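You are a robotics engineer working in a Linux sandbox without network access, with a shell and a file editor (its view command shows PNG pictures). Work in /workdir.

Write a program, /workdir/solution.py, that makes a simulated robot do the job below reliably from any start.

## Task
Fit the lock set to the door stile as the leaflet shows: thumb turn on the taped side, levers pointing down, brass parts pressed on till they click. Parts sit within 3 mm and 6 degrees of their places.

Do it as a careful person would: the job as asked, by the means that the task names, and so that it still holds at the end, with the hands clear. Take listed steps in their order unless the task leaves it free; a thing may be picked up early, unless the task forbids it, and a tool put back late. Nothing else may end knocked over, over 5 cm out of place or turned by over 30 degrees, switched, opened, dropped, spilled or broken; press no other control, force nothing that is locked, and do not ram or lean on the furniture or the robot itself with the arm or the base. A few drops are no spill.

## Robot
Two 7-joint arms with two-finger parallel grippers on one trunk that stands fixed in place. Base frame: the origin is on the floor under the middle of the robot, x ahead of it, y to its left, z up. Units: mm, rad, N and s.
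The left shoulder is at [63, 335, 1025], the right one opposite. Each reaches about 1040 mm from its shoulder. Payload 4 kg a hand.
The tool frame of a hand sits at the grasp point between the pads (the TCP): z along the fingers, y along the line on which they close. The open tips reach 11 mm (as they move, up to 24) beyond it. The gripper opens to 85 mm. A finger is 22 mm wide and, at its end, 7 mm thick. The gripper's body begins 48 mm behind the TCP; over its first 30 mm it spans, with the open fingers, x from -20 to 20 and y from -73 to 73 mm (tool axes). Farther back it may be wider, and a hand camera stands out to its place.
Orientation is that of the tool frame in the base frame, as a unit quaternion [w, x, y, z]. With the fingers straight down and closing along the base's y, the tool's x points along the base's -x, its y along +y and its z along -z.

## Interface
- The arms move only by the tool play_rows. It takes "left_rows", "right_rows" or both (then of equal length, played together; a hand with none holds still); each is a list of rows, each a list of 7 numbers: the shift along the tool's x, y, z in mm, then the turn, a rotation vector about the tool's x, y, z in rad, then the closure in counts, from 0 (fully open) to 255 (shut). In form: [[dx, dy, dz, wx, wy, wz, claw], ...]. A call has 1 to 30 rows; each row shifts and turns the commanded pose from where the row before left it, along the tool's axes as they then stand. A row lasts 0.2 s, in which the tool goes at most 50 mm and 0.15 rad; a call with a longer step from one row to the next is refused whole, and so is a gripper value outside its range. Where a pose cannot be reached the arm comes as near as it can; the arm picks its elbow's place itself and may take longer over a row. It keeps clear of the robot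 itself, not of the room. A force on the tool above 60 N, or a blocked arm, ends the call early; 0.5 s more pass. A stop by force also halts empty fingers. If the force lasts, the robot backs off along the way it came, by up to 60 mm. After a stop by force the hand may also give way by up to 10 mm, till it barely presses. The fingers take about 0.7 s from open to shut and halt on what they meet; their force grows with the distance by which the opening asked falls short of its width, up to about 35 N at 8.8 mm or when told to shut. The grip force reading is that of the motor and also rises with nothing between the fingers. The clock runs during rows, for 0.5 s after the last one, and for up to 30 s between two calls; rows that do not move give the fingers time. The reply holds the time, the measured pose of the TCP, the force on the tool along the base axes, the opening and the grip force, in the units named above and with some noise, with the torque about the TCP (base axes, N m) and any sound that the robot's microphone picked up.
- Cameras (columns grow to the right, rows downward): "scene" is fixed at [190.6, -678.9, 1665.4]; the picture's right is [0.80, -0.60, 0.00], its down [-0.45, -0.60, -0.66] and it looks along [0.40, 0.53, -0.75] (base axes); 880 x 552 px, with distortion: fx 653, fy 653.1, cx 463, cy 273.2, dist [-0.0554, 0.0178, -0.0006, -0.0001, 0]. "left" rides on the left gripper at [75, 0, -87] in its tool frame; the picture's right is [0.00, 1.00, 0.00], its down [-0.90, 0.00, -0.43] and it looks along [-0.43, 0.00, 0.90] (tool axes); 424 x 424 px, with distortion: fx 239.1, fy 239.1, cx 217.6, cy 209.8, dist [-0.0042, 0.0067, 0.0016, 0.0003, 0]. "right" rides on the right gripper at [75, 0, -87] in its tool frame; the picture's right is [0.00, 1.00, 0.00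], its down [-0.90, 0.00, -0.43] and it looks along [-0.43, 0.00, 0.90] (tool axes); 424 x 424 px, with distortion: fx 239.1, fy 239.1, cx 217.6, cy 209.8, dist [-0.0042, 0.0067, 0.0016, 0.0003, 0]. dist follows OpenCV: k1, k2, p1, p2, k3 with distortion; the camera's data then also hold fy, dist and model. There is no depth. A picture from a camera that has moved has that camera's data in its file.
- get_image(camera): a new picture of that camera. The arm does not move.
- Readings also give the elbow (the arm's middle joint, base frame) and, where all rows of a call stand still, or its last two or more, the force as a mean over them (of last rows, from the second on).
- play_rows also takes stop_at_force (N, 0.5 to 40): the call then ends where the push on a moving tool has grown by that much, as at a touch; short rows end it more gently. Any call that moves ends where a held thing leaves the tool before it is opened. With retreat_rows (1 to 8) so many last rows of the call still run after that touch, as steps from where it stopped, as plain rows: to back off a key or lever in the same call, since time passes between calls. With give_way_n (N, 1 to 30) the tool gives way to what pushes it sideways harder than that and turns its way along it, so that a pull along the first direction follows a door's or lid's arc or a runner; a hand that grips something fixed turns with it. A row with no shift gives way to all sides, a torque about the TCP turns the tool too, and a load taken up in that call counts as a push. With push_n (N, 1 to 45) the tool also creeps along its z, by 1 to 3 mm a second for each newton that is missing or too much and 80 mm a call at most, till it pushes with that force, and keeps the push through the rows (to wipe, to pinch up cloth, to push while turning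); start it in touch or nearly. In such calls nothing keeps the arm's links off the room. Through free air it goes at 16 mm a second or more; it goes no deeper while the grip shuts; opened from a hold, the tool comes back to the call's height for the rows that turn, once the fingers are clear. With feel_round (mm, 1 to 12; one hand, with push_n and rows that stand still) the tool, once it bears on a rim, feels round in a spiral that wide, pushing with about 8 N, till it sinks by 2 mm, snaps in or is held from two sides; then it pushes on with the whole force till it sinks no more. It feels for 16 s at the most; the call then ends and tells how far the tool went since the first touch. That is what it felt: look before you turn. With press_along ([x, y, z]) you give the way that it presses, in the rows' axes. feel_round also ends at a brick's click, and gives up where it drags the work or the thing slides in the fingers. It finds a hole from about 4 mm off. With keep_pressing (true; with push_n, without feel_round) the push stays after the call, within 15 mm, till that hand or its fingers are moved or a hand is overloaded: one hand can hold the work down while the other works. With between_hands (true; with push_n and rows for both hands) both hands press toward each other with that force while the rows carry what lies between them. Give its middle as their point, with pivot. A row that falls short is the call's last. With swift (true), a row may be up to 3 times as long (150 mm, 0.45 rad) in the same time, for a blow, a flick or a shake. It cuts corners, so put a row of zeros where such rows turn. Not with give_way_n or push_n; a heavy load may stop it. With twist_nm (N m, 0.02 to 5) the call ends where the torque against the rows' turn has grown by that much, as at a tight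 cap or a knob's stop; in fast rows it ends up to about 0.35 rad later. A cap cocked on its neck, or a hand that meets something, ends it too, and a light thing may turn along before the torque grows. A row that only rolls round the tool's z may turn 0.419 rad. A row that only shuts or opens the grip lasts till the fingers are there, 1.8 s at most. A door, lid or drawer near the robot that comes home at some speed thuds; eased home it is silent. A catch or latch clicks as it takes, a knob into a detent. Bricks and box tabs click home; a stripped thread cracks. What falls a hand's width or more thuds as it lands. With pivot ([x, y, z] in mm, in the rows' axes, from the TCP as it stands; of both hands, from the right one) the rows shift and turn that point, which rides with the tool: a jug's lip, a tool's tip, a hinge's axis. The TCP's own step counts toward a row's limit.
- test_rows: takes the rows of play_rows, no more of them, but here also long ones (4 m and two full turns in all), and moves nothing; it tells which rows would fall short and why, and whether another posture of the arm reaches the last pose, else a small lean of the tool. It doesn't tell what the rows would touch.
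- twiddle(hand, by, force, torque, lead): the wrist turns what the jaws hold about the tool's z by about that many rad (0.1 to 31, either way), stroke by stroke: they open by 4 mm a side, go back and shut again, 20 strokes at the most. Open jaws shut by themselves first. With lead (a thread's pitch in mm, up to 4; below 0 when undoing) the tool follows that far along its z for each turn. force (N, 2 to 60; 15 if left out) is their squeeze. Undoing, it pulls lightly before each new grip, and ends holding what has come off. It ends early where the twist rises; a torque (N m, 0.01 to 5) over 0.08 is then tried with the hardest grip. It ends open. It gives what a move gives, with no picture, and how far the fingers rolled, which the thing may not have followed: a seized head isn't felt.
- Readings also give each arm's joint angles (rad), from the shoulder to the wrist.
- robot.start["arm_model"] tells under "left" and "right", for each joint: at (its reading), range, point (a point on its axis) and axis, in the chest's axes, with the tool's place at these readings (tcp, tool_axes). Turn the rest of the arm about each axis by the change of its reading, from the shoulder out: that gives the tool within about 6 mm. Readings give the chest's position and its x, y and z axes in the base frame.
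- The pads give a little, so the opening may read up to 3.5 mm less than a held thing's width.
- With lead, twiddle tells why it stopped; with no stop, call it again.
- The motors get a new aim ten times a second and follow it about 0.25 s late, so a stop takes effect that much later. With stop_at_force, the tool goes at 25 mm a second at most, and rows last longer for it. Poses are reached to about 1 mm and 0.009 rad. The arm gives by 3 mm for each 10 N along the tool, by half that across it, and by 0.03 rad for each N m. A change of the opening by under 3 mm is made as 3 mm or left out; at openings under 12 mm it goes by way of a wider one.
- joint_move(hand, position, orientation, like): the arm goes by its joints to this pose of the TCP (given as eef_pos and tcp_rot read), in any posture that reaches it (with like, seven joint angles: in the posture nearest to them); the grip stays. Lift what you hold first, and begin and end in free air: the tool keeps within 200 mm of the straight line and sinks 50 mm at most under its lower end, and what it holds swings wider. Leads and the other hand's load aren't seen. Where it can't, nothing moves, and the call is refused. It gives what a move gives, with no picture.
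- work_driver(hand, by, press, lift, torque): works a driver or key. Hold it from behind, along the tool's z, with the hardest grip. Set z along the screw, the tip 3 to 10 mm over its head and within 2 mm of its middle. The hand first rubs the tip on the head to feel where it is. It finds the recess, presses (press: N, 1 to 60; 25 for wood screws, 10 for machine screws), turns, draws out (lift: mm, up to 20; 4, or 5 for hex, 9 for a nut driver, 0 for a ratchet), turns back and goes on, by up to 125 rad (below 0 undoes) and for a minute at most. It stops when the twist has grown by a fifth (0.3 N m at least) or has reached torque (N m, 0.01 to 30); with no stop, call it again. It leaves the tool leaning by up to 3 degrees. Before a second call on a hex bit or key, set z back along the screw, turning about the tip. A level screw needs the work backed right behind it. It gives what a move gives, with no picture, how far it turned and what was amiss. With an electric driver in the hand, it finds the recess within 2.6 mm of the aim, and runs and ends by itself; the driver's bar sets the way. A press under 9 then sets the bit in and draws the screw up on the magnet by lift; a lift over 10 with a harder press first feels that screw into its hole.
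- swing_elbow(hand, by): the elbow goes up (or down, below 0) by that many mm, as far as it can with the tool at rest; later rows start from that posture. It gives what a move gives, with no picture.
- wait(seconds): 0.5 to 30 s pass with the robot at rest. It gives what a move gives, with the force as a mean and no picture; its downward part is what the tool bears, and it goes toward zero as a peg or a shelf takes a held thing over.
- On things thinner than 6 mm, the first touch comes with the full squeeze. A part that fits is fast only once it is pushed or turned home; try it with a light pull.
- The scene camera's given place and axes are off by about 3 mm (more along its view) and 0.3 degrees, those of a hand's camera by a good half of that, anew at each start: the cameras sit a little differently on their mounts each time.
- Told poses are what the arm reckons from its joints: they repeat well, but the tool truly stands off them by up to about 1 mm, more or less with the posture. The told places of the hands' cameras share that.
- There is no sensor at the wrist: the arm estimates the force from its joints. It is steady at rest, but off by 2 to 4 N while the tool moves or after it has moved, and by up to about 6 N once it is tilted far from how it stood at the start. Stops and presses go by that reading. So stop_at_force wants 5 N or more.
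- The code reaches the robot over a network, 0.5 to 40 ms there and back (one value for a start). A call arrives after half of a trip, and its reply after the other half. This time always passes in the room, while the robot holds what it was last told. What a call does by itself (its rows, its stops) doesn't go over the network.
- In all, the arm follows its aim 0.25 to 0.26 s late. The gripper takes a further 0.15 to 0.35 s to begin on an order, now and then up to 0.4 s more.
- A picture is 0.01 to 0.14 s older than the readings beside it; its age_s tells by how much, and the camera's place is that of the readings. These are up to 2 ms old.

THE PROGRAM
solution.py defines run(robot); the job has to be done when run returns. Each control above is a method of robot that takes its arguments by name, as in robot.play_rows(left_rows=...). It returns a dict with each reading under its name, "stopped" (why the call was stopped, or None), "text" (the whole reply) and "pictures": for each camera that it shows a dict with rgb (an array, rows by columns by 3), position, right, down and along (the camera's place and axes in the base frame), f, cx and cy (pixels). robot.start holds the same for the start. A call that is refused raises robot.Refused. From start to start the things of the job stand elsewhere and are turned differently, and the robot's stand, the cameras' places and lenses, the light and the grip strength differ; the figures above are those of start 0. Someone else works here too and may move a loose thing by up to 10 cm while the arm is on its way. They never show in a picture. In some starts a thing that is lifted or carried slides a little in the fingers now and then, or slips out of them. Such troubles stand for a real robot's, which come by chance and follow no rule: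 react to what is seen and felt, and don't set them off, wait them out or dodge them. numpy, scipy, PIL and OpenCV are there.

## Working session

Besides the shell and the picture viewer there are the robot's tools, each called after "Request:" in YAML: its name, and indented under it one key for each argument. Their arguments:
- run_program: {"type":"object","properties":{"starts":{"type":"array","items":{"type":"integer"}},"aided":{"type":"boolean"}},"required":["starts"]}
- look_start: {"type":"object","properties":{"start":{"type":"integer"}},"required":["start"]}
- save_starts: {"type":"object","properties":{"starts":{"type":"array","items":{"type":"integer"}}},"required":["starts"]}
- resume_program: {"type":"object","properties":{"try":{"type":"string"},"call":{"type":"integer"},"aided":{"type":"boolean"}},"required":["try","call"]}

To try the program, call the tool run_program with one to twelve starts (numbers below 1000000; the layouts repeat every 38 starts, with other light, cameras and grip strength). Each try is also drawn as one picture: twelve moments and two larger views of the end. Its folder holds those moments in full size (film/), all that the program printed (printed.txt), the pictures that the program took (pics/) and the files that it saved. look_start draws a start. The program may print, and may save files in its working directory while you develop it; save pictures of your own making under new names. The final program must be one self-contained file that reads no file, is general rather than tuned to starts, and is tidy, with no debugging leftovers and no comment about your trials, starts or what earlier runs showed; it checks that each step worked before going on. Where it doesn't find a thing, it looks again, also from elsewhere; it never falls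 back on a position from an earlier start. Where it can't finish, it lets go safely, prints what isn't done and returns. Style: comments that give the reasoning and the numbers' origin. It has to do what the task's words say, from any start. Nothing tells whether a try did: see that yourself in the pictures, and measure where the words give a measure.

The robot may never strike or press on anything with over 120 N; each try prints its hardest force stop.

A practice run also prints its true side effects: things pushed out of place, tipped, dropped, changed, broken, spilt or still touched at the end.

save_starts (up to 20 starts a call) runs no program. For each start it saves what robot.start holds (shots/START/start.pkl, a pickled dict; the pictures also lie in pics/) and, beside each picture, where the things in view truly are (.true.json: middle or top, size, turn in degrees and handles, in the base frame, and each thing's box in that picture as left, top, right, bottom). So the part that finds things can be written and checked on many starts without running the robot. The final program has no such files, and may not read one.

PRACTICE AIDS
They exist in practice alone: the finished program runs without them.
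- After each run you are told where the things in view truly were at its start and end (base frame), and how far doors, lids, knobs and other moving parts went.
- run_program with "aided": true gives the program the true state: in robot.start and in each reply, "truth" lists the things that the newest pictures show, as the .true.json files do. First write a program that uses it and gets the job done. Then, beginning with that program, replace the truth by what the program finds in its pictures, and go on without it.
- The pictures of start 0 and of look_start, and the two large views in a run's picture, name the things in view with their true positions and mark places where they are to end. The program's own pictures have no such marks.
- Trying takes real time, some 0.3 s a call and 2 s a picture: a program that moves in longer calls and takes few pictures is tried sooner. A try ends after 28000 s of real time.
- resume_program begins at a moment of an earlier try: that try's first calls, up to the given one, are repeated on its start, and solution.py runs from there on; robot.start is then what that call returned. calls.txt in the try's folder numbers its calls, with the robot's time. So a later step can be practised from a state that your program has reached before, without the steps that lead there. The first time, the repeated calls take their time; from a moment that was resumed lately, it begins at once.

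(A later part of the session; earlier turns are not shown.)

```bash
cd /workdir && cat src/d_models.py src/e_arm.py
```

```text
# ---------------------------------------------------------------------------
# What the things look like.  Sizes were measured in calibrated pictures.
# ---------------------------------------------------------------------------

BENCH_Z, STILE_TOP = 740.0, 920.0

# The hand camera in the tool frame, as specified; the real one sits 1 to 2 mm off.
MOUNT = aim((75.0, 0.0, -87.4), (-0.4301, 0.0, 0.9028), Y)

# Edges of one open finger and of the palm (tool frame), on which the camera is calibrated.
HAND_EDGES = [
    [(-10.84, 42.72, 5.92), (-10.71, 42.61, -24.88)], [(6.69, 42.76, 11.64), (-5.17, 42.65, 11.40)],
    [(11.28, 48.15, 7.95), (11.09, 41.88, 7.81)], [(10.92, 44.25, 6.15), (11.11, 44.11, -24.97)],
    [(11.08, 49.31, -1.50), (11.14, 49.21, -24.96)], [(11.12, 48.52, -26.05), (11.13, 44.20, -26.05)],
    [(17.60, 30.02, -48.12), (17.60, 20.65, -59.07)], [(11.56, 14.64, -48.88), (11.55, 7.81, -48.87)],
    [(11.09, 6.95, -48.82), (11.07, 0.44, -50.57)], [(11.10, 15.17, -49.10), (11.10, 15.17, -51.14)]]
OPEN_HAND = [Path(*np.multiply(edge, (1, side, 1))) for edge in HAND_EDGES for side in (1, -1)]


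def tip_reach(width):
    """How far the finger tips stand beyond the TCP: they swing on 57 mm links, from 11 to 24 mm."""
    return np.sqrt(57.15 ** 2 - (width / 2 - 4.9) ** 2) - 32.6


def hand_shape(width):
    """What the gripper hides from a camera at an opening."""
    half, tip = width / 2, tip_reach(width)
    parts = [Box((-12, 12), (-16, 16), (-90, -48)), Box((-15, 15), (-40, 40), (-90, -53))]
    for side in (1, -1):
        knuckle = np.array([0, side * (half + 7.8), tip - 44])
        link = aim(knuckle, (0, side * 12.7, -77) - knuckle, X)
        parts += [Box((-11, 11), (side * half, side * (half + 7)), (tip - 38, tip)),
                  Box((-8, 8), (side * (half + 6), side * (half + 14)), (tip - 38, tip - 5)),
                  Box((-18, 18), (-7, 7), (-7, 57), link),
                  Box((-14, 14), (side * (half + 10), side * 75), (-90, tip - 36))]
    return parts


WRIST_BALLS = np.array([(0, 0, -230, 39), (0, 0, -265, 39)], float)


def finger_balls(width):
    """The fingers as balls (x, y, z, radius in the tool frame), for keeping clear."""
    half, tip, balls = width / 2, tip_reach(width), []
    for side in (1, -1):
        balls += [(x, side * (half + 3.5), tip - z, 3.5) for x in (-7.5, 0, 7.5) for z in (3.5, 12, 22, 34)]
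        balls += [(0, side * (half + 7), tip - z, 8) for z in (13, 24, 34)]
    return np.array(balls, float)


def palm_balls(width):
    """The rest of the hand: knuckles, body, camera and wrist."""
    half, tip = width / 2, tip_reach(width)
    balls = [(0, 0, z, 39) for z in (-125, -160, -195)] + [(80, 0, -98, 22), (-43, 0, -102, 23), (0, 0, -68, 20)]
    for side in (1, -1):
        balls += [(x, side * (half + y), tip - 47, 9) for x in (-9, 9) for y in (8, 23)]
        balls += [(0, side * 58, -68 - 0.2 * width, 14), (0, side * 28, -80, 20), (57, side * 30, -158, 26)]
    return np.vstack([balls, WRIST_BALLS])


def hand_balls(width):
    return np.vstack([finger_balls(width), palm_balls(width)])


# The stile: origin in the middle of its top, x away from the taped end, the tape on the -y face.
HALF_THICK, BOSS_HEIGHT, BOSS_Z = 22.0, 7.0, -57.0
LEVER_X, TURN_X = -39.0, 39.0
BOSSES = {LEVER_X: (21.5, 6.8), TURN_X: (16.5, 4.9)}  # radius and bore radius
STILE_WOOD = [Box((-130, 130), (-22, 22), (-180, -6), drawn=False),
              window((-130, 130), (-22, 22), 0), window((-90.6, 90.6), (-12.5, 12.5), 0),
              Path((-124, -22, -105), (-124, -22, 0), (-124, -4, 0), (-98, -4, 0), (-98, -22, 0),
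                   (-98, -22, -105), (-124, -22, -105))]
for _side in (1, -1):
    STILE_WOOD += [Box((-130, 130), (_side * 12.5, _side * 22), (-7, 0), drawn=False),
                   Box((_side * 90.6, _side * 130), (-22, 22), (-7, 0), drawn=False),
                   Path((-130, _side * 22, 0), (-130, _side * 22, -180)),
                   Path((130, _side * 22, 0), (130, _side * 22, -180))]
MORTISE = [window((-62.4, 62.4), (-7.8, 7.8), -6)]


def seat(side, x):
    """The frame on a face (side 1 or -1) at a boss, in the stile's frame: z outward, x up."""
    return aim((x, side * HALF_THICK, BOSS_Z), side * Y, Z)


def boss(side, x):
    radius, bore = BOSSES[x]
    foot, face = apply(seat(side, x), [(0, 0, 0), (0, 0, BOSS_HEIGHT)])
    return [Rod(foot, face, radius, rims=(1,)), Ring(face, Y, bore)]


STILE = STILE_WOOD + MORTISE + [piece for s in (1, -1) for x in BOSSES for piece in boss(s, x)]

BENCH = Box((-250, 450), (-675, 675), (-220, -180))
# The wall to the right of the bench, and the one behind it with the bench's back board.
WALLS = [Box((-1000, 600), (-900, -700), (-900, 900)), Box((470, 600), (-900, 900), (-900, 900)),
         Box((430, 470), (-675, 675), (-180, -90))]
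BRACKETS = [Box((x - 21, x + 21), ys, zs) for x in (-100, 100)
            for ys, zs in (((-47, 47), (-180, -175)), ((-25, 25), (-180, -143)))]

# The leaflet: origin under the middle of its lower edge, x toward its easel.
SHEET_FRAME = turn(Y, 32 * DEG)
LEAFLET = [Box((0, 2), (-212, 212), (0, 305), SHEET_FRAME), Box((0, 300), (-212, 212), (0, 2), drawn=False)]

# The rest for the faceplate and the spindles, and the lock's holder: origins on the bench.
REST = [Box((-85, 85), (-60, 60), (0, 8))] + [Box((-85, 85), (18 * s, 26 * s), (8, 20)) for s in (1, -1)]
HOLDER = [Box((-75, 75), (8 * s, 30 * s), (0, 40)) for s in (1, -1)]

# Lock and faceplate: origin in the middle of the plate's top, x toward the dead bolt.
LOCK = [Box((-89.5, 89.5), (-11.8, 11.8), (-3, 0)), Box((22.8, 54.8), (-4.8, 4.8), (0, 20)),
        window((-49.5, -27.5), (-6, 6), 0), Box((-49.5, -27.5), (-6, 6), (0, 5), drawn=False),
        Box((-61, 61), (-7, 7), (-81, -3))]
FACEPLATE = [Box((-89.5, 89.5), (-12, 12), (-3, 0)),
             window((-50.2, -27.3), (-6.4, 6.4), 0), window((22.4, 55.5), (-5.1, 5.1), 0)]

# Spindles: origin in the middle, z along them.
LONG_SPINDLE = [Box((-4, 4), (-4, 4), (-52.5, 52.5))]
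SHORT_SPINDLE = [Box((-3, 3), (-3, 3), (-36.5, 36.5))]

# Parts for the faces: origin in the middle of the back, z outward, x up once they are fitted.
ROSE = [Rod((0, 0, 0), (0, 0, 9.4), 25.1), Ring((0, 0, 10), Z, 6.3)]
INDICATOR = [Rod((0, 0, 0), (0, 0, 9.2), 20.1), Rod((0, 0, 9), (0, 0, 20.6), 11.8, rims=(1,)),
             Ring((0, 0, 21), Z, 9.3)]
THUMB_TURN = [Rod((0, 0, 0), (0, 0, 9.2), 20.1), Rod((0, 0, 9), (0, 0, 19.6), 8.8, rims=(1,)),
              Box((-14.7, 14.7), (-3.8, 3.8), (19.6, 36.3))]
NECK = 48.2  # from the lever's socket to the axis of its handle
LEVER = [Rod((0, 0, 0), (0, 0, 38), 9.4, rims=(0,)), Rod((-11, 0, NECK), (-100, 0, NECK), 9.4, rims=(1,)),
         Rod((0, 0, 36), (-13, 0, NECK + 1), 9.4, drawn=False)]


# ---------------------------------------------------------------------------
# Moving.  The robot doesn't keep clear of the room, so postures are chosen here.
# ---------------------------------------------------------------------------

# Link lengths and joint ranges (less a margin) from the robot's arm model.
UPPER_ARM, FOREARM, HAND_LENGTH = 420.8, 314.4, 309.5
JOINT_RANGE = np.array([2.95, 2.1, 2.95, 2.45, 2.95, 1.97, 2.95])
OPEN = 85.0
TOUCH = 6.0  # N; the force reading wanders by up to 4 N while the tool moves
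STIFFNESS = 2.2  # N per mm by which the aim lies beyond a blocked tool


class Trouble(Exception):
    """Something didn't go as planned; the message says what."""


def placed(T, balls):
    return np.column_stack([apply(T, balls[:, :3]), balls[:, 3]])


def between(balls, others):
    """The least gap from each set of balls (..., n, 4) to other balls (m, 4)."""
    gaps = (cdist(balls[..., :3].reshape(-1, 3), others[:, :3]) - others[:, 3]).min(1)
    return (gaps.reshape(balls.shape[:-1]) - balls[..., 3]).min(-1)


class Room:
    """What stands about, as the boxes round each thing's solids."""

    def __init__(self):
        self.things = {}

    def put(self, key, model, T):
        solids = [solid for solid in model if not isinstance(solid, Mark)]
        frames = [inv(T @ solid.frame @ pose((solid.low + solid.high) / 2))[:3] for solid in solids]
        self.things[key] = np.array(frames), np.array([(solid.high - solid.low) / 2 for solid in solids])

    def remove(self, key):
        self.things.pop(key, None)

    def gap(self, balls, skip=None):
        """The least gap from each set of balls (..., n, 4) to any thing but `skip`."""
        frames, halves = map(np.concatenate, zip(*(boxes for key, boxes in self.things.items() if key is not skip)))
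        local = balls[..., :3] @ frames[:, :, :3].reshape(-1, 3).T + frames[:, :, 3].ravel()
        out = np.abs(local.reshape(*balls.shape[:-1], -1, 3)) - halves
        gaps = np.linalg.norm(np.maximum(out, 0), axis=-1) + np.minimum(out.max(-1), 0)
        return (gaps.min(-1) - balls[..., 3]).min(-1)


def roll_pitch_roll(R):
    """Both ways to write rotations as turns about z, y and z."""
    angles = np.column_stack([np.arctan2(R[:, 1, 2], R[:, 0, 2]), np.arccos(np.clip(R[:, 2, 2], -1, 1)),
                              np.arctan2(R[:, 2, 1], -R[:, 2, 0])])
    return angles, (angles * (1, -1, 1) + (0, np.pi, 0)) % (2 * np.pi) - np.pi


class Arm:
    def __init__(self, rig, name):
        self.rig, self.name = rig, name
        self.side = 1 if name == "left" else -1
        self.model, self.chest = rig.reading["arm_model"][name], np.array(rig.reading["chest position"])
        self.shoulder = self.chest + (60, self.side * 330, 0)
        # The two arms are mirror images: their roll joints count the opposite way.
        self.signs = np.array([-1, 1, 1, 1, 1, 1, 1]) if name == "left" else np.array([1, 1, -1, 1, -1, 1, -1])
        self.aimed = self.at  # rows add to the commanded pose, which isn't reported
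        self.haven = self.at  # the pose in free air from which the hand last went in among things
        self.idle_force = np.zeros(3)
        self.claw = 0
        self.load = np.zeros((0, 4))  # balls round what the hand holds, in the tool frame
        self.told_mount = self.mount = None

    @property
    def other(self):
        return self.rig.arm(-self.side)

    @property
    def at(self):
        w, x, y, z = self.rig.reading[self.name + "_tcp_rot"]
        return pose(self.rig.reading[self.name + "_eef_pos"], Rotation.from_quat([x, y, z, w]).as_matrix())

    @property
    def joints(self):
        return np.array(self.rig.reading[self.name + "_joint angles"])

    @property
    def width(self):
        return float(np.clip(self.rig.reading[self.name + "_gripper_width"], 0, OPEN))

    @property
    def force(self):
        return np.array(self.rig.reading[self.name + "_ft_force"])

    # -- kinematics --

    def chain(self, joints):
        """For rows of joint angles: a point on each joint's axis, the axes, and the tool's pose."""
        turned = np.atleast_2d(joints) - self.model["at"]
        ways = unit(self.model["axis"])
        turns = Rotation.from_rotvec((turned[..., None] * ways).reshape(-1, 3)).as_matrix().reshape(-1, 7, 3, 3)
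        R, t = np.tile(np.eye(3), (len(turned), 1, 1)), np.tile(self.chest, (len(turned), 1))
        points, axes = [], []
        for joint, point in enumerate(np.array(self.model["point"])):
            points.append(R @ point + t)
            axes.append(R @ ways[joint])
            R = R @ turns[:, joint]
            t = points[-1] - R @ point
        tool = np.tile(np.eye(4), (len(turned), 1, 1))
        tool[:, :3, :3], tool[:, :3, 3] = R @ np.transpose(self.model["tool_axes"]), R @ self.model["tcp"] + t
        return np.stack(points, 1), np.stack(axes, 1), tool

    def follow(self, joints, T):
        """From each row of joint angles, the nearest that reaches T, and whether it does."""
        for _ in range(6):
            points, axes, tool = self.chain(joints)
            # Turns are weighed by 200 mm, so that they count about as much as shifts.
            twist = Rotation.from_matrix(T[:3, :3] @ tool[:, :3, :3].transpose(0, 2, 1)).as_rotvec()
            miss = np.hstack([T[:3, 3] - tool[:, :3, 3], 200 * twist])
            reached = np.linalg.norm(miss, axis=1) < 1
            if reached.all():
                break
            J = np.dstack([np.cross(axes, tool[:, None, :3, 3] - points), 200 * axes])
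            pull = np.linalg.solve(J.transpose(0, 2, 1) @ J + 25 * np.eye(6), miss[..., None])
            joints = joints + np.clip((J @ pull)[..., 0], -0.4, 0.4)
        # A straight elbow or wrist is singular, and the robot won't swing through it.
        return joints, reached & np.all(np.abs(joints) < JOINT_RANGE, axis=1) & (joints[:, 3] > 0.3) & (joints[:, 5] > 0.2)

    def postures(self, T):
        """Joint angles that reach T, for elbow places from inboard over upright to level outboard.

        They are solved for an ideal shoulder, elbow and wrist, then refined on the arm's model.
        """
        span = apply(T, (0, 0, -HAND_LENGTH)) - self.shoulder
        length = np.linalg.norm(span)
        if not 260 < length < UPPER_ARM + FOREARM - 4:
            return np.zeros((0, 7))
        way, along = span / length, (UPPER_ARM ** 2 - FOREARM ** 2 + length ** 2) / (2 * length)
        up = unit(Z - way * way[2])
        swing = np.arange(-40, 91, 20)[:, None] * DEG
        elbow = along * way + np.sqrt(UPPER_ARM ** 2 - along ** 2) * (
            np.cos(swing) * up + np.sin(swing) * self.side * np.cross(up, way))
        upper, fore = unit(elbow), unit(span - elbow)
        hinge, bend = unit(np.cross(upper, fore)), np.arccos((upper * fore).sum(1))
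        shoulders = roll_pitch_roll(np.stack([np.cross(hinge, upper), hinge, upper], -1))
        wrist = roll_pitch_roll(np.stack([np.cross(hinge, fore), hinge, fore], 1) @ (T[:3, :3] * (-1, -1, 1)))[0]
        found = np.vstack([np.column_stack([shoulder, bend, wrist]) for shoulder in shoulders]) * self.signs
        found, good = self.follow(found[np.abs(found[:, 0]) < 2.2], T)  # the shoulder faces the bench
        return found[good]

    def body(self, joints, carried):
        """Balls round the arm, and the `carried` ones (tool frame), for each row of joint angles."""
        points, _, tool = self.chain(joints)
        shoulder, elbow, wrist = points[:, 1:2], points[:, 3:4], points[:, 5:6]
        share = np.array([0.4, 0.6, 0.8, 1.0])[:, None]
        centres = [shoulder + share * (elbow - shoulder), elbow + share * (wrist - elbow),
                   tool[:, None, :3, 3] + carried[:, :3] @ tool[:, :3, :3].transpose(0, 2, 1)]
        radii = np.r_[55, 55, 62, 72, 50, 50, 52, 62, carried[:, 3]]
        return np.dstack([np.concatenate(centres, 1), np.tile(radii, (len(tool), 1))])

    # -- orders --

    def play(self, rows, **options):
        """Play rows of six numbers; returns whether a touch that was asked for ended them."""
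        for first in range(0, len(rows), 30):
            part = [[float(v) for v in row] + [self.claw] for row in rows[first:first + 30]]
            stopped = self.rig.order(self, "play_rows", **{self.name + "_rows": part}, **options)
            if stopped and not options:
                raise Trouble(f"the {self.name} arm was {stopped}")
            if stopped or "push_n" in options:
                self.aimed = self.at
                return True
            for row in part:
                self.aimed = self.aimed @ shift(*row[:3]) @ turn(row[3:6])
        return False

    def glide(self, T, step=25.0, **options):
        """Go straight to T, by at most `step` mm and a like angle per row."""
        length, angle = gap(self.aimed, T)
        n = int(np.ceil(max(length / step, angle / (0.004 * step), 1)))
        poses = [blend(self.aimed, T, i / n) for i in range(n + 1)]
        moves = [inv(a) @ b for a, b in zip(poses, poses[1:])]
        return self.play([np.r_[move[:3, 3], rotvec(move)] for move in moves], **options)

    def creep(self, T, force=TOUCH):
        """Go slowly to T; returns whether the hand touched something on the way."""
        return self.glide(T, step=4.0, stop_at_force=force)

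    def rest(self, rows=2):
        """Stand still; the force reading is then a mean."""
        self.play(np.zeros((rows, 6)))

    def settle(self, T, tolerance=0.3):
        """Get the TCP to T; joint friction leaves it up to 1 mm off, differently at each nudge."""
        self.glide(T, step=15)
        for _ in range(8):
            error = inv(self.at) @ T
            if np.linalg.norm(error[:3, 3]) < tolerance and np.linalg.norm(rotvec(error)) < 0.004:
                return
            self.play([np.r_[0.8 * np.clip(error[:3, 3], -5, 5), 0.8 * np.clip(rotvec(error), -0.05, 0.05)], np.zeros(6)])
            self.aimed = T
        if gap(self.at, T)[0] > 2:
            raise Trouble(f"the {self.name} arm falls short of {np.round(T[:3, 3])}")

    def tare(self):
        """Note what the force reading shows in free air: up to 6 N, by the posture."""
        self.rest(3)
        self.idle_force = self.force

    def press(self, way, force, **options):
        """Push along `way` (base axes); the robot goes by its raw reading."""
        raw = float(np.clip(force - self.idle_force @ way, 5, 45))
        self.play(np.zeros((4, 6)), push_n=raw, press_along=(way @ self.at[:3, :3]).tolist(), **options)

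    def relax(self, way):
        """After a press the aim lies deep in the work: draw it back till the hand barely pushes."""
        for _ in range(5):
            push = (self.idle_force - self.force) @ way
            if push < 3:
                break
            self.play([np.r_[-min(push / STIFFNESS, 12) * way @ self.at[:3, :3], 0, 0, 0], np.zeros(6), np.zeros(6)])
        self.aimed = self.at

    def open_to(self, width):
        """0 shuts the fingers with their full force."""
        claw = int(np.clip(round(255 * (1 - width / OPEN)), 0, 255))
        if claw != self.claw:
            self.claw = claw
            self.rest(1)

    def withdraw(self):
        """Go back into free air by the way the hand came."""
        if gap(self.aimed, self.haven)[0] > 3:
            self.glide(self.haven, step=12)

    def swing(self, T, joints, splits=3):
        """Go straight in joint space, in halves where the swing is wide; False if the robot refuses."""
        path = self.chain(np.linspace(self.joints, joints, 9))[2]
        stray = path[:, :3, 3] - np.linspace(path[0, :3, 3], path[-1, :3, 3], 9)
        sink = min(path[0, 2, 3], path[-1, 2, 3]) - path[:, 2, 3].min()
        if not splits or (np.linalg.norm(stray, axis=1).max() < 150 and sink < 30):
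            x, y, z, w = Rotation.from_matrix(T[:3, :3]).as_quat().tolist()
            try:
                stopped = self.rig.order(self, "joint_move", hand=self.name, position=T[:3, 3].tolist(),
                                         orientation=[w, x, y, z], like=joints.tolist())
            except self.rig.robot.Refused:
                if splits < 2:
                    return False
            else:
                if stopped:
                    raise Trouble(f"the {self.name} arm was {stopped}")
                self.aimed = self.haven = T
                return True
        return self.swing(path[4], (self.joints + joints) / 2, splits - 1) and self.swing(T, joints, splits - 1)

    # -- planning --

    def carried(self):
        return np.vstack([hand_balls(self.width), self.load])

    def surround(self, with_other=True):
        """Balls round the robot's two columns and round the other arm."""
        balls = np.array([[*(arm.shoulder - z * Z), 60] for arm in self.rig.arms for z in (0, 100, 200)])
        return np.vstack([balls, self.other.body(self.other.joints, self.other.carried())[0]]) if with_other else balls

    def room(self, joints, carried, surround):
        """The least gap to the room and to the robot itself, per row of joint angles."""
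        balls = self.body(joints, carried)
        return np.minimum(self.rig.room.gap(balls), between(balls[:, 1:], surround) - 10)

    def awkwardness(self, joints, route, surround):
        """What it costs to go along the poses in straight moves from each posture (inf: it can't).

        A joint near its end, a nearly straight wrist or elbow and things near the arm all count.
        """
        cost = np.zeros(len(joints))
        for T in route if len(joints) else ():
            joints, good = self.follow(joints, T)
            room = self.room(joints, WRIST_BALLS, surround)
            strain = np.column_stack([np.abs(joints) - (JOINT_RANGE - 0.35), 0.45 - joints[:, 5], 0.55 - joints[:, 3]])
            here = 20 * (np.maximum(strain, 0) ** 2).sum(1) + np.maximum(70 - room, 0) / 25
            cost = np.maximum(cost, np.where(good & (room > 15), here, np.inf))
        return cost

    def effort(self, route):
        """The cost of a route in the best posture, with the other arm out of the way."""
        return self.awkwardness(self.postures(route[0]), route, self.surround(False)).min(initial=np.inf)

    def is_clear(self, path, surround):
        """Whether rows of joint angles keep 30 mm off everything, or what their ends do if that is less."""
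        carried = self.carried()
        tcp, ends = self.chain(path)[2][:, :3, 3], self.room(path[[0, -1]], carried, surround)
        need = np.min([ends[i] - 3 + 0.1 * np.linalg.norm(tcp - tcp[i], axis=1) for i in (0, -1)], axis=0)
        need = np.minimum(need, 30)
        return all(np.all(self.room(path[::every], carried, surround) >= need[::every]) for every in (6, 1))

    def courses(self, goals, surround):
        """Clear courses to one of the goal postures: straight swings first, then with a stop on the way."""
        start, chance = self.joints, self.rig.chance
        which = chance.integers(0, len(goals), 400)
        stops = start + chance.uniform(0.1, 0.9, (400, 1)) * (goals[which] - start)
        stops += chance.normal(size=(400, 7)) * chance.uniform(0.1, 0.7, (400, 1))
        stops[:, 1] -= np.sign(stops[:, 1]) * chance.uniform(0, 0.4, 400)  # a raised shoulder lifts the hand
        usable = np.all(np.abs(stops) < JOINT_RANGE, axis=1) & (stops[:, 3] > 0.3) & (stops[:, 5] > 0.2)
        detour = np.linalg.norm(stops - start, axis=1) + np.linalg.norm(stops - goals[which], axis=1) + 0.3 * which
        detours = [[stops[i], goals[which[i]]] for i in np.argsort(detour) if usable[i]]
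        for course in [[goal] for goal in goals] + detours[:150]:
            legs = [np.linspace(a, b, 3 + int(np.abs(b - a).max() / 0.05)) for a, b in zip([start] + course, course)]
            if self.is_clear(np.vstack(legs), surround):
                yield course

    def travel(self, T, then=()):
        """Go to T through free air, in a posture that suits the straight moves to the poses `then`."""
        self.withdraw()
        route, surround = [T, *then], self.surround()
        goals = self.postures(T)
        cost = self.awkwardness(goals, route, surround)
        if not np.isfinite(cost).any():
            raise Trouble(f"the {self.name} arm can't reach {np.round(T[:3, 3])}")
        length, angle = gap(self.at, T)
        if length < 120 and angle < 0.4:
            path = [self.joints]
            for share in np.linspace(0.2, 1, 5):
                path.append(self.follow(path[-1][None], blend(self.at, T, share))[0][0])
            if self.awkwardness(path[-1][None], route, surround)[0] < cost.min() + 0.4 and self.is_clear(np.array(path), surround):
                self.haven = T
                self.glide(T)
                return
        goals, cost = goals[np.isfinite(cost)], cost[np.isfinite(cost)]
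        for attempt in range(4):
            best = goals[np.argsort(cost + 0.15 * np.abs(goals - self.joints).sum(1))][:4]
            # After a refusal another course is tried, from wherever the arm has got to.
            for *stops, goal in itertools.islice(self.courses(best, surround), 2 * attempt, 2 * attempt + 1):
                if all(self.swing(self.chain(stop)[2][0], stop) for stop in stops) and self.swing(T, goal):
                    return
        raise Trouble(f"the {self.name} arm finds no clear way to {np.round(T[:3, 3])}")

    def park(self):
        """Go to a place high on the arm's own side, where it is out of the way."""
        T = pose((400, self.side * 380, 1150)) @ turn(Z, 0.5 * self.side) @ aim((0, 0, 0), -Z, -X)
        if gap(self.aimed, T)[0] > 3:
            self.travel(T)

    # -- the hand's camera --

    def calibrate(self, picture):
        """Find where the camera really sits from a picture of the open fingers."""
        self.told_mount = inv(self.at) @ View(picture).frame
        views = [View(picture, MOUNT)]
        T = scan(OPEN_HAND, np.eye(4), views, spread(4, 4, 7, step=0.5))
        self.mount = inv(fit(OPEN_HAND, T, views, (1.5, 1.5, 2, 0.15, 0.15, 0.15), reach=2.5)[0]) @ MOUNT

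    def view(self, picture):
        tool = View(picture).frame @ inv(self.told_mount)
        return View(picture, tool @ self.mount, [(hand_shape(self.width), tool)])

    def look(self):
        """Pictures are a little older than their poses, so the hand comes to rest first."""
        self.rest()
        return self.view(self.rig.picture(self.name))

    def look_at(self, point, distance, screens):
        """A view of a point on the bench, from as near above it as the arm comfortably gets."""
        best = np.inf, None
        for slant in (0, 12, 24, 36):
            for bearing in range(0, 360, 45) if slant else (0,):
                back = (turn(Z, bearing * DEG) @ turn(Y, slant * DEG))[:3, 2]
                eye = point + distance * back
                if any(hidden(model, T, eye, point[None] + 10 * Z, grow=15)[0] for model, T in screens):
                    continue
                for roll in range(0, 360, 45):
                    # Tipped by 9 degrees, since the fingers fill the bottom of the picture.
                    T = aim(eye, -back, turn(Z, roll * DEG)[:3, 0]) @ turn(X, -9 * DEG) @ inv(self.mount)
                    goals = self.postures(T) if self.rig.room.gap(placed(T, self.carried())) > 40 else np.zeros((0, 7))
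                    cost = self.awkwardness(goals, [T], self.surround()) + 0.15 * np.abs(goals - self.joints).sum(1)
                    best = min(best, (cost.min(initial=np.inf) + 0.03 * slant, T), key=lambda item: item[0])
            if best[0] < 0.03 * slant + 0.7:
                break
        if not np.isfinite(best[0]):
            raise Trouble(f"the {self.name} arm can't look at {np.round(point)}")
        self.travel(best[1])
        return self.look()


class Rig:
    """The robot with its newest readings."""

    def __init__(self, robot):
        self.robot, self.reading = robot, robot.start
        self.arms = Arm(self, "left"), Arm(self, "right")
        self.room = Room()
        self.heard = []
        self.chance = np.random.default_rng(0)

    def arm(self, side):
        return self.arms[0 if side > 0 else 1]

    def order(self, arm, control, **arguments):
        """Returns why the move was stopped, or None."""
        self.reading = getattr(self.robot, control)(**arguments)
        self.heard += re.findall(r"[a-z]+", str(self.reading.get("heard") or ""))
        stopped = self.reading["stopped"]
        if stopped:
            arm.aimed = arm.at
            if control == "joint_move":
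                arm.haven = arm.at
            if "left the tool" in stopped:
                raise Trouble("it slipped out of the fingers")
        return stopped

    def picture(self, camera):
        return self.robot.get_image(camera=camera)["pictures"][camera]
```

```bash
cd /workdir && cat src/f_find.py src/g_parts.py src/h_bench.py
```

```text
# ---------------------------------------------------------------------------
# Finding.  Colour tells roughly where a thing may lie, its edges tell exactly.
# ---------------------------------------------------------------------------

def ramp(values, low, high):
    """0 at `low`, 1 at `high`."""
    return np.clip((values - low) / (high - low), 0, 1)


def level_grid(xs, ys, z):
    return np.stack([*np.meshgrid(xs, ys), np.full((len(ys), len(xs)), float(z))], -1)


def spaced(points, count):
    """Some of the points, each as far as can be from those before it."""
    chosen, far = [], -np.linalg.norm(points - points.mean(0), axis=1)
    for _ in range(count):
        chosen.append(points[far.argmax()])
        away = np.linalg.norm(points - chosen[-1], axis=1)
        far = away if len(chosen) == 1 else np.minimum(far, away)
    return np.array(chosen)


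def edge_points(model):
    return np.vstack([points for solid in model for points, _ in solid.edges(1e3 * (X + Y + Z), 3.0)])


def tints(rgb):
    """Warmth (red over blue) and yellowness (green over both); shade hardly changes them."""
    red, green, blue = np.moveaxis(np.log(rgb + 10), -1, 0)
    return np.stack([red - blue, 2 * green - red - blue], -1)


def on_bench(stile, points, margin):
    """Which points lie over the bench, at least `margin` from its edges."""
    level = apply(inv(stile), points)[..., :2]
    return np.all((level > BENCH.low[:2] + margin) & (level < BENCH.high[:2] - margin), axis=-1)


class Chart:
    """A view laid flat on the bench, with what its colours say.

    Against the blue bench, warmth and yellowness are 0.28 and 0 for steel and for glare, 0.76 and
    0.07 for wood, up to 1.1 and 0.5 for brass; red has a yellowness under -0.15.  The maps hold 1
    for yes, -1 for no and 0 where the bench isn't seen.
    """

    CELL = 2.0

    def __init__(self, view, stile, screens):
        self.view, self.screens = view, screens
        self.corner = stile[:2, 3] - (500, 800)
        points = level_grid(*(self.corner[i] + np.arange(0, size, self.CELL) for i, size in enumerate((1100, 1600))), BENCH_Z)
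        self.seen = on_bench(stile, points, 5)
        self.seen[self.seen] = view.sees(points[self.seen], screens)
        tint = tints(view.colours(view.project(points)))
        if self.seen.any():
            shown = tint[self.seen]
            tint -= np.median(shown[shown[:, 0] <= np.percentile(shown[:, 0], 10) + 0.1], axis=0)
        warmth, yellow = tint[..., 0], tint[..., 1]
        thing = ramp(warmth, 0.09, 0.2)
        wood = ramp(warmth, 0.4, 0.55) * ramp(np.abs(yellow - 0.09 * warmth), 0.2, 0.1)
        shares = {"thing": thing, "metal": thing * (1 - wood), "red": ramp(yellow, -0.05, -0.15)}
        self.maps = {name: ((2 * share - 1) * self.seen).astype(np.float32) for name, share in shares.items()}
        # Places to search: every 3 mm, as a spindle is 6 mm wide.
        places = level_grid(*(self.corner[i] + np.arange(0, size, 3.0) for i, size in enumerate((1100, 1600))), BENCH_Z)
        self.places = places[on_bench(stile, places, 0)]

    def read(self, name, points):
        eye = self.view.eye
        stretch = (eye[2] - BENCH_Z) / np.maximum(eye[2] - points[..., 2:], 1)
        cells = np.rint((eye[:2] + (points[..., :2] - eye[:2]) * stretch - self.corner) / self.CELL).astype(int)
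        rows, columns = self.seen.shape
        return self.maps[name][np.clip(cells[..., 1], 0, rows - 1), np.clip(cells[..., 0], 0, columns - 1)]


class Lie:
    """One way for a model to lie: its pose T over a spot on the bench, and probes in and round it.

    Its outline from above repeats `repeats` times in a turn (0: it is round); `twins` are the
    turns (degrees) among which its edges then decide.  Only "metal" stands out against wood.
    """

    def __init__(self, model, T, repeats=1, twins=(0,), colour="thing", tilt=0.1):
        self.model, self.T, self.twins, self.colour, self.tilt = posed(model, T), T, twins, colour, tilt
        corners = edge_points(self.model)
        low, high = corners.min(0) - 12, corners.max(0) + 12
        points = level_grid(np.arange(low[0], high[0]), np.arange(low[1], high[1]), 0)
        overhead = 1e6 * Z
        covered = hidden(self.model, np.eye(4), overhead, points - Z)
        for z in np.arange(max(low[2], 0), high[2], 3.0):
            points[hidden(self.model, np.eye(4), overhead, points * (1, 1, 0) + z * Z), 2] = z
        inward = ndimage.distance_transform_edt(covered)
        outward, nearest = ndimage.distance_transform_edt(~covered, return_indices=True)
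        points[..., 2] = points[..., 2][tuple(nearest)]
        self.inner = spaced(points[(inward >= 3) & (inward <= 5)], 40)
        # Brass throws a coloured halo on the bench, so the outer probes keep well off it.
        self.outer = spaced(points[np.abs(outward - (7 if colour == "metal" else 10)) <= 1], 40)
        # Neighbouring turns differ by 5 mm at the far end.
        step = 5 / np.linalg.norm(self.inner[:, :2], axis=1).max()
        self.yaws = np.arange(0, 2 * np.pi / repeats, step) if repeats else [0.0]

    def likeness(self, chart, places, yaw):
        """-1 to 1 for each place: the colour is found within the outline and not round it.

        Up to a third of the probes may be out of sight without loss.
        """
        inner, outer = (chart.read(self.colour, places[:, None] + apply(turn(Z, yaw), probes))
                        for probes in (self.inner, self.outer))
        inner, outer = (values.mean(1) / np.maximum((values != 0).mean(1), 2 / 3) for values in (inner, outer))
        return (inner - outer) / 2

    def guesses(self, chart, count):
        """The likeliest spots (poses on the bench)."""
        places = chart.places
        scores, yaws = np.zeros(len(places)), np.zeros(len(places))
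        for yaw in self.yaws:
            probes = apply(turn(Z, yaw), self.inner[:4])
            keep = np.flatnonzero(chart.read(self.colour, places + probes[0]) > 0.3)
            keep = keep[chart.read(self.colour, places[keep, None] + probes).mean(1) > 0.2]
            score = self.likeness(chart, places[keep], yaw)
            better = score > scores[keep]
            scores[keep[better]], yaws[keep[better]] = score[better], yaw
        for _ in range(count):
            best = scores.argmax()
            if scores[best] < 0.35:
                return
            yield pose(places[best]) @ turn(Z, yaws[best])
            scores[np.linalg.norm(places - places[best], axis=1) < 25] = 0

    def centred(self, chart, spot):
        """The middle of the nearby spots that fit the colours best; highlights don't mislead this."""
        places = spot[:3, 3] + spread(8, 8, 0, 1.0)[:, :3, 3]
        yaws = yaw_of(spot) + (self.yaws[1] * np.linspace(-1.5, 1.5, 7) if len(self.yaws) > 1 else np.zeros(1))
        scores = np.array([self.likeness(chart, places, yaw) for yaw in yaws])
        weights = np.exp((scores - scores.max()) / 0.03)
        place = np.average(places, 0, weights.sum(0))
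        return pose((*place[:2], BENCH_Z)) @ turn(Z, np.average(yaws, 0, weights.sum(1)))

    def measure(self, chart, spot, twins):
        """Refine a spot; returns it with a score from 0 to 1, for edges and colour."""
        spot, found = self.centred(chart, spot), []
        step = 10 * DEG if len(self.yaws) == 1 else 1 * DEG
        changes = spread(2, 2, 0, 1.0, [turn(Z, a * step) for a in (0, -1, 1)])
        for twin in twins:
            T = scan(self.model, spot @ turn(Z, twin * DEG), [chart.view], changes, chart.screens)
            found.append(fit(self.model, T, [chart.view], (2, 2, 0.7, self.tilt, self.tilt, 5), 3.0, chart.screens))
        spot, share = max(found, key=lambda item: item[1])
        return spot, share * self.likeness(chart, spot[None, :3, 3], yaw_of(spot))[0]

    def shown(self, chart, spot):
        """The share of the thing that the chart would show at a spot."""
        return np.mean(chart.read("thing", apply(spot, self.inner)) != 0)


def stile_guesses(view):
    """Places where the level of the stile's top shows a dark slot between two light wooden rims."""
    points = level_grid(np.arange(200, 1100, 2.0), np.arange(-600, 600, 2.0), STILE_TOP)
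    rgb = view.colours(view.project(points))
    light = np.log(rgb[..., 0] + 20)
    rim = cv2.blur(light, (100, 3))
    merit = np.minimum(np.roll(rim, 8, 0), np.roll(rim, -8, 0)) - cv2.blur(light, (50, 4))
    merit *= cv2.blur(view.sees(points).astype(np.float32), (100, 20)) > 0.5
    merit *= cv2.blur(tints(rgb)[..., 0], (100, 20)) > 0.03
    for _ in range(2):
        i, j = np.unravel_index(merit.argmax(), merit.shape)
        merit[max(i - 15, 0):i + 15, max(j - 40, 0):j + 40] = 0
        yield pose(points[i, j])


def find_stile(views):
    """The stile's pose and the share of its outline that lies on edges."""
    changes = spread(24, 6, 0, 2, [turn(Z, a * DEG) for a in (0, -2, 2, -4, 4)])
    return max((fit(STILE, scan(STILE, T, [view], changes), views, (3, 3, 0.3, 0.05, 0.05, 3), reach=4)
                for view in views for T in stile_guesses(view)), key=lambda found: found[1])


def find_leaflet(charts, stile):
    """The leaflet's pose, or None: paper lies just within its lower and side edges, bench just outside."""
    along, up = np.linspace(-200, 200, 17), np.linspace(20, 200, 6)
    inner = apply(SHEET_FRAME, [(0, y, 12) for y in along] + [(0, s * 200, z) for s in (1, -1) for z in up])
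    outer = apply(SHEET_FRAME, [(0, y, -12) for y in along] + [(0, s * 226, z) for s in (1, -1) for z in up])
    places = apply(stile, level_grid(np.arange(0, 400, 8), np.arange(-520, 520, 8), -180).reshape(-1, 3))
    best = 0.6, None
    for yaw in np.arange(-30, 31, 3) * DEG:
        score = 0
        for chart in charts:
            paper, bench = (chart.read("thing", places[:, None] + apply(turn(Z, yaw), probes)) for probes in (inner, outer))
            score += ((paper > 0.5) & (bench < -0.5)).mean(1) - 0.5 * (paper < -0.5).mean(1)
        best = max(best, (score.max(), pose(places[score.argmax()]) @ turn(Z, yaw)), key=lambda item: item[0])
    return best[1]


# ---------------------------------------------------------------------------
# The parts: how they lie, how they are held and how they go in.
# Each goes in along the -z of its own frame.
# ---------------------------------------------------------------------------

def fingertips(at, down, axes, width):
    """The pose with these axes at which the fingers, going `down`, reach as far as `at`.

    A leaning finger leads with a corner, so `at` moves toward that: 8 of 11 mm at 30 degrees.
    """
    slope = axes[:, 0] @ down
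    aside = 8 * np.clip(slope / 0.5, -1, 1)
    tip = at - down * (11 - abs(aside)) * abs(slope) - aside * axes[:, 0]
    return pose(tip, axes) @ shift(z=-tip_reach(width))


class Grip:
    """The tool's pose in a part's frame; a `final` grip can put the part in its place."""

    def __init__(self, T, width, cost, final):
        self.T, self.width, self.cost, self.final = T, width, cost, final


def pinches(at, down, across, width, leans=(0, 15, -15, 30, -30), cost=0.0, final=False):
    """Grips that close along `across` and lean about it, with the camera on either side.

    Upright is best; else the camera sees more from the upper side of the leaning hand.
    """
    grips = []
    for lean, flip in itertools.product(leans, (1, -1)):
        axes = (aim((0, 0, 0), down, flip * np.cross(across, down)) @ turn(Y, flip * lean * DEG))[:3, :3]
        extra = 0.012 * abs(lean) + 0.2 * (flip * lean < 0)
        grips.append(Grip(fingertips(np.array(at, float), down, axes, width), width, cost + extra, final))
    return grips


def rolls(count):
    return [turn(Z, 2 * np.pi * i / count) for i in range(count)]


class Kind:
    """
    lies, falls: how it is laid out, and how else it may come to lie once it has fallen
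    turns: the turns that leave it the same
    entry: how far from its place it is held before it goes in, about 5 mm short of any touch
    short: how far from its place the fingers have to let go
    button: where its outer side is pressed, and at what opening
    least: the lowest score at which a sighting counts
    """

    def __init__(self, name, model, lies, falls=(), grips=(), turns=(np.eye(4),), entry=0.0, short=0.0,
                 button=None, least=0.45):
        self.name, self.model, self.lies, self.falls, self.grips, self.turns = name, model, lies, list(falls), grips, turns
        self.entry, self.short, self.button, self.least = entry, short, button, least
        self.balls = np.column_stack([spaced(edge_points(model), 40), np.full(40, 3.0)])


class Part:
    def __init__(self, kind):
        self.kind = kind
        self.at = self.lie = None  # its pose and how it lies, while it is on the bench
        self.arm = self.grip = self.held = None  # `held` is its pose in the tool frame
        self.place = None  # its pose in the stile's frame, once it is in
        self.last = None  # where it was last known to be
        self.fallen = False

    @property
    def spot(self):
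        return self.at @ inv(self.lie.T)


RAIL_TOP = 20.0
UPSIDE_DOWN = turn(X, np.pi)


def spindle_kind(name, model, half, thickness, short):
    """Held at its outer end by a hand that leans outward; between the rails the fingers go deep."""
    lying = [aim((0, 0, z + thickness / 2), X, Z) for z in (RAIL_TOP, 0)]
    return Kind(name, model, [Lie(model, lying[0], 2, colour="metal")], [Lie(model, lying[1], 2)],
                pinches((-8, 0, half - 2), -X, -Y, thickness, (30, 45), final=True)
                + pinches((1 - thickness / 2, 0, half - 7), -X, -Y, thickness, (20, 30), 0.6, final=True),
                [roll @ flip for roll in rolls(4) for flip in (np.eye(4), UPSIDE_DOWN)],
                entry=HALF_THICK + BOSS_HEIGHT + half + 5, short=short, button=((-1.5, 0, half), 0), least=0.55)


def tipped(model, radius, rim_height, top_radius, top_height, roll=0.0):
    """A disc with a knob that lies on its side, on the disc's front edge and the knob's end."""
    slant = np.arctan2(radius - top_radius, top_height - rim_height)
    T = turn(Y, np.pi / 2 + slant) @ shift(-radius, 0, -rim_height) @ turn(Z, roll)
    return Lie(model, T, tilt=3.0)


def rim_pinches(radius, across):
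    """Grips on the rim of a disc that lies face down or on its side."""
    return (pinches((0, 0, 8), Z, across, 2 * radius, (0, 15, -15))
            + [grip for side in (1, -1) for grip in pinches(6 * side * np.cross(across, Z) + 4 * Z, side * np.cross(across, Z), across, 2 * radius)])


def make_kinds():
    lever_flat = [shift(z=9.4) @ aim((0, 0, 0), side * Y, X) @ shift(45, 0, -29) for side in (1, -1)]
    kinds = [
        Kind("lock", LOCK, [Lie(LOCK, shift(z=89), 2, (0, 180), "metal")],
             grips=pinches((37, 0, 1.5), -Z, Y, 9.6, (15, -15, 25, -25, 35, -35, 45, -45), final=True),
             entry=90, least=0.25),
        spindle_kind("long spindle", LONG_SPINDLE, 54, 8, short=5),
        spindle_kind("short spindle", SHORT_SPINDLE, 38, 6, short=14),
        Kind("faceplate", FACEPLATE, [Lie(FACEPLATE, shift(z=RAIL_TOP + 3), 2, (0, 180), "metal")],
             [Lie(FACEPLATE, shift(z=3), 2, (0, 180))],
             pinches((42, 0, -6), -Z, Y, 24, (0, 15, -15, 25, -25), final=True)
             + pinches((0, 0, -6), -Z, Y, 24, (0, 15, -15, 25, -25), 0.4, final=True)
             + pinches((0, 0, -2.5), -Z, Y, 24, (0, 10, -10), 1.0, final=True),
             entry=25, short=8, button=((-5, 0, 0), 0), least=0.5),
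        Kind("indicator", INDICATOR, [Lie(INDICATOR, np.eye(4), 0)],
             [Lie(INDICATOR, shift(z=21) @ UPSIDE_DOWN, 0), tipped(INDICATOR, 20.1, 9.2, 11.8, 20.6)],
             pinches((0, 0, 10.4), -Z, Y, 23.6, final=True) + rim_pinches(20.1, Y), rolls(12),
             entry=20, button=((0, 0, 21), 0), least=0.35),
        Kind("thumb turn", THUMB_TURN, [Lie(THUMB_TURN, np.eye(4), 0, range(0, 180, 30))],
             [tipped(THUMB_TURN, 20.1, 9.2, 3.8, 36.3, np.pi / 2), tipped(THUMB_TURN, 20.1, 9.2, 14.7, 36.3)],
             pinches((0, 0, 21), -Z, Y, 7.6, final=True) + rim_pinches(20.1, X) + rim_pinches(20.1, Y)
             + [grip for across in (X, Y) for grip in pinches((0, 0, 1.5), -Z, across, 40.2)], rolls(2),
             entry=20, button=((0, 0, 36.3), 0), least=0.35),
        Kind("rose", ROSE, [Lie(ROSE, np.eye(4), 0)], [Lie(ROSE, shift(z=10) @ UPSIDE_DOWN, 0)],
             pinches((0, 0, 1.8), -Z, Y, 50.2, final=True) + pinches((0, 0, 8.2), Z, Y, 50.2), rolls(12),
             entry=37, button=((0, 0, 10), 20)),
        # A lever is taken up by its handle and passed to the other hand, which holds it along the neck.
        Kind("lever", LEVER, [Lie(LEVER, T) for T in lever_flat],
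             grips=pinches((-3, 0, 21), -Z, Y, 18.8, (0, 15, -15), final=True)
             + [grip for side in (1, -1) for grip in pinches((-60, 7.5 * side, NECK), side * Y, Z, 18.8)
                + pinches((0, 7.5 * side, 20), side * Y, X, 18.8, cost=1.0)],
             entry=28, button=((-7, 0, 57), 0), least=0.3),
        Kind("rest", REST, [Lie(REST, np.eye(4), 2)], least=0.25)]
    return {kind.name: kind for kind in kinds}


# ---------------------------------------------------------------------------
# Keeping track of what is where.
# ---------------------------------------------------------------------------

# Points on the bench (stile's frame) to look at: the two sides first, then what those views miss.
LOOKOUTS = [(0, 240), (0, -240), (-170, 70), (-170, -70), (190, 130), (150, -110), (-110, 440), (-110, -440),
            (190, 400), (120, -400)]


class Bench:
    def __init__(self, rig):
        self.rig, self.room = rig, rig.room
        kinds = make_kinds()
        self.parts = [Part(kinds[name]) for name in [*kinds, "rose", "lever"]]
        self.stile = self.leaflet = None

    def all(self, name):
        return [part for part in self.parts if part.kind.name == name]

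    def screens(self):
        """What may hide the bench."""
        screens = [(STILE + BRACKETS, self.stile)]
        screens += [(part.kind.model, self.stile @ part.place) for part in self.parts if part.place is not None]
        return screens + ([] if self.leaflet is None else [(LEAFLET, self.leaflet)])

    def chart(self, view):
        return Chart(view, self.stile, self.screens())

    def lay(self, part, lie, spot):
        """Note that a part lies at a spot."""
        part.lie, part.at, part.last = lie, spot @ lie.T, spot[:3, 3]
        self.room.put(part, part.kind.model, part.at)
        if lie is self.all("lock")[0].kind.lies[0]:
            self.room.put("holder", HOLDER, spot)

    def forget(self, part):
        part.at = None
        self.room.remove(part)

    def missing(self):
        return [part for part in self.parts if part.at is None and part.arm is None and part.place is None]

    def survey(self):
        """Find the stile, the leaflet and the parts."""
        pictures = self.rig.reading["pictures"]
        for arm in self.rig.arms:
            arm.calibrate(pictures[arm.name])
        # Until the bench has been seen, the hands stay above the tallest thing on it, the leaflet.
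        self.room.put("unseen", [Box((250, 2000), (-2000, 2000), (0, 1010))], np.eye(4))
        views = [View(pictures["scene"])] + [arm.view(pictures[arm.name]) for arm in self.rig.arms]
        self.stile, share = find_stile(views)
        for arm in self.rig.arms:
            if share < 0.33:
                views = [arm.look_at(np.array([580, 100 * arm.side - 80, BENCH_Z]), 520, [])]
                self.stile, share = find_stile(views)
                arm.park()
        if share < 0.33:
            raise Trouble("the stile wasn't found")
        self.room.put("fixed", STILE + BRACKETS + WALLS, self.stile)
        self.room.put("bench", [Box((-2000, 2000), (-2000, 2000), (0, BENCH_Z))], np.eye(4))
        views = [self.look_out(x, y) for x, y in LOOKOUTS[:2]]
        self.stile = fit(STILE, self.stile, views, (3, 3, 0.3, 0.05, 0.05, 2), reach=4)[0]
        self.room.put("fixed", STILE + BRACKETS + WALLS, self.stile)
        self.leaflet = find_leaflet([self.chart(view) for view in views + [View(self.rig.picture("scene"))]], self.stile)
        if self.leaflet is not None:
            self.room.put("leaflet", LEAFLET, self.leaflet)
        self.room.remove("unseen")
        self.spot(self.missing(), [self.chart(view) for view in views])
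        self.search(self.missing(), LOOKOUTS[2:])

    def look_out(self, x, y, distance=520):
        arm = self.rig.arm(y)
        if np.linalg.norm(arm.other.at[:2, 3] - apply(self.stile, (x, y, 0))[:2]) < 300:
            arm.other.park()
        return arm.look_at(apply(self.stile, (x, y, -180)), distance, self.screens())

    def search(self, parts, lookouts):
        """Look from place after place till the parts are found."""
        for x, y in lookouts:
            parts = [part for part in parts if part.at is None]
            if not parts:
                return
            try:
                self.spot(parts, [self.chart(self.look_out(x, y, 420))])
            except Trouble:
                continue

    def find(self, part):
        """Look for a lost part, first where it was last."""
        lookouts = LOOKOUTS
        if part.last is not None:
            last = np.clip(apply(inv(self.stile), part.last)[:2], (-200, -600), (250, 600))
            last[1] = np.copysign(max(abs(last[1]), 70), last[1])  # beside the stile, not on it
            lookouts = [last] + sorted(LOOKOUTS, key=lambda point: np.linalg.norm(point - last))
        self.search([part], lookouts)
        if part.at is None:
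            raise Trouble("it wasn't found")

    def sighting(self, kind, lie, chart, spot, twins):
        """Measure a thing at a spot; the red knob is what tells the indicator from the thumb turn."""
        spot, score = lie.measure(chart, spot, twins)
        if lie is kind.lies[0] and kind.name in ("indicator", "thumb turn"):
            red = chart.read("red", apply(spot, circle(shift(z=21), 4, 2)[0])).mean() > 0
            score *= red == (kind.name == "indicator")
        return spot, score

    def is_taken(self, lie, spot, but):
        """Whether another part is known to lie there."""
        probes = apply(spot, lie.inner) - 2 * Z
        return any(hidden(part.kind.model, part.at, 1e6 * Z, probes * (1, 1, 0) + BENCH_Z * Z, grow=2).mean() > 0.3
                   for part in self.parts if part.at is not None and part is not but and part.kind.grips and but.kind.grips)

    def spot(self, parts, charts):
        """Give places to those of the parts that the charts show, the surest sightings first."""
        sightings = []
        for kind in {part.kind.name: part.kind for part in parts}.values():
            fallen = any(part.fallen for part in parts if part.kind is kind)
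            for lie, chart in itertools.product(kind.lies + kind.falls * fallen, charts):
                sightings += [(*self.sighting(kind, lie, chart, spot, lie.twins), kind, lie) for spot in lie.guesses(chart, 4)]
        parts = list(parts)
        for spot, score, kind, lie in sorted(sightings, key=lambda sighting: -sighting[1]):
            part = next((part for part in parts if part.kind is kind), None)
            if part and score > kind.least and not self.is_taken(lie, spot, part):
                self.lay(part, lie, spot)
                parts.remove(part)

    def refresh(self, view, wanted, anew):
        """Measure the parts that a close view shows; any may have been moved meanwhile.

        With `anew`, the wanted part's way of lying is decided afresh, as it is seen better now.
        """
        chart, moved = self.chart(view), []
        for part in self.parts:
            if part.at is not None and (part is wanted or part.lie.shown(chart, part.spot) > 0.8):
                twins = part.lie.twins if anew and part is wanted else (0,)
                spot, score = self.sighting(part.kind, part.lie, chart, part.spot, twins)
                if score > part.kind.least and not (anew and part is wanted and part.fallen):
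                    self.lay(part, part.lie, spot)
                else:
                    moved.append(part)
        if wanted in moved:
            self.forget(wanted)
        self.spot(moved, [chart])

    def free_spots(self, part):
        """Spots where a part could be put down with room for the fingers round it, nearest the stile first."""
        places = apply(self.stile, level_grid(np.arange(-205, 150, 35), np.arange(-420, 421, 35), -180).reshape(-1, 3))
        radius = np.linalg.norm(part.kind.lies[0].inner[:, :2], axis=1).max() + 5
        places = places[on_bench(self.stile, places, radius + 15)] * (1, 1, 0) + BENCH_Z * Z
        balls = np.column_stack([places + 12 * Z, np.full(len(places), radius)])[:, None]
        bench = self.room.things.pop("bench")
        places = places[self.room.gap(balls, skip=part) > 30]
        self.room.things["bench"] = bench
        return places
```

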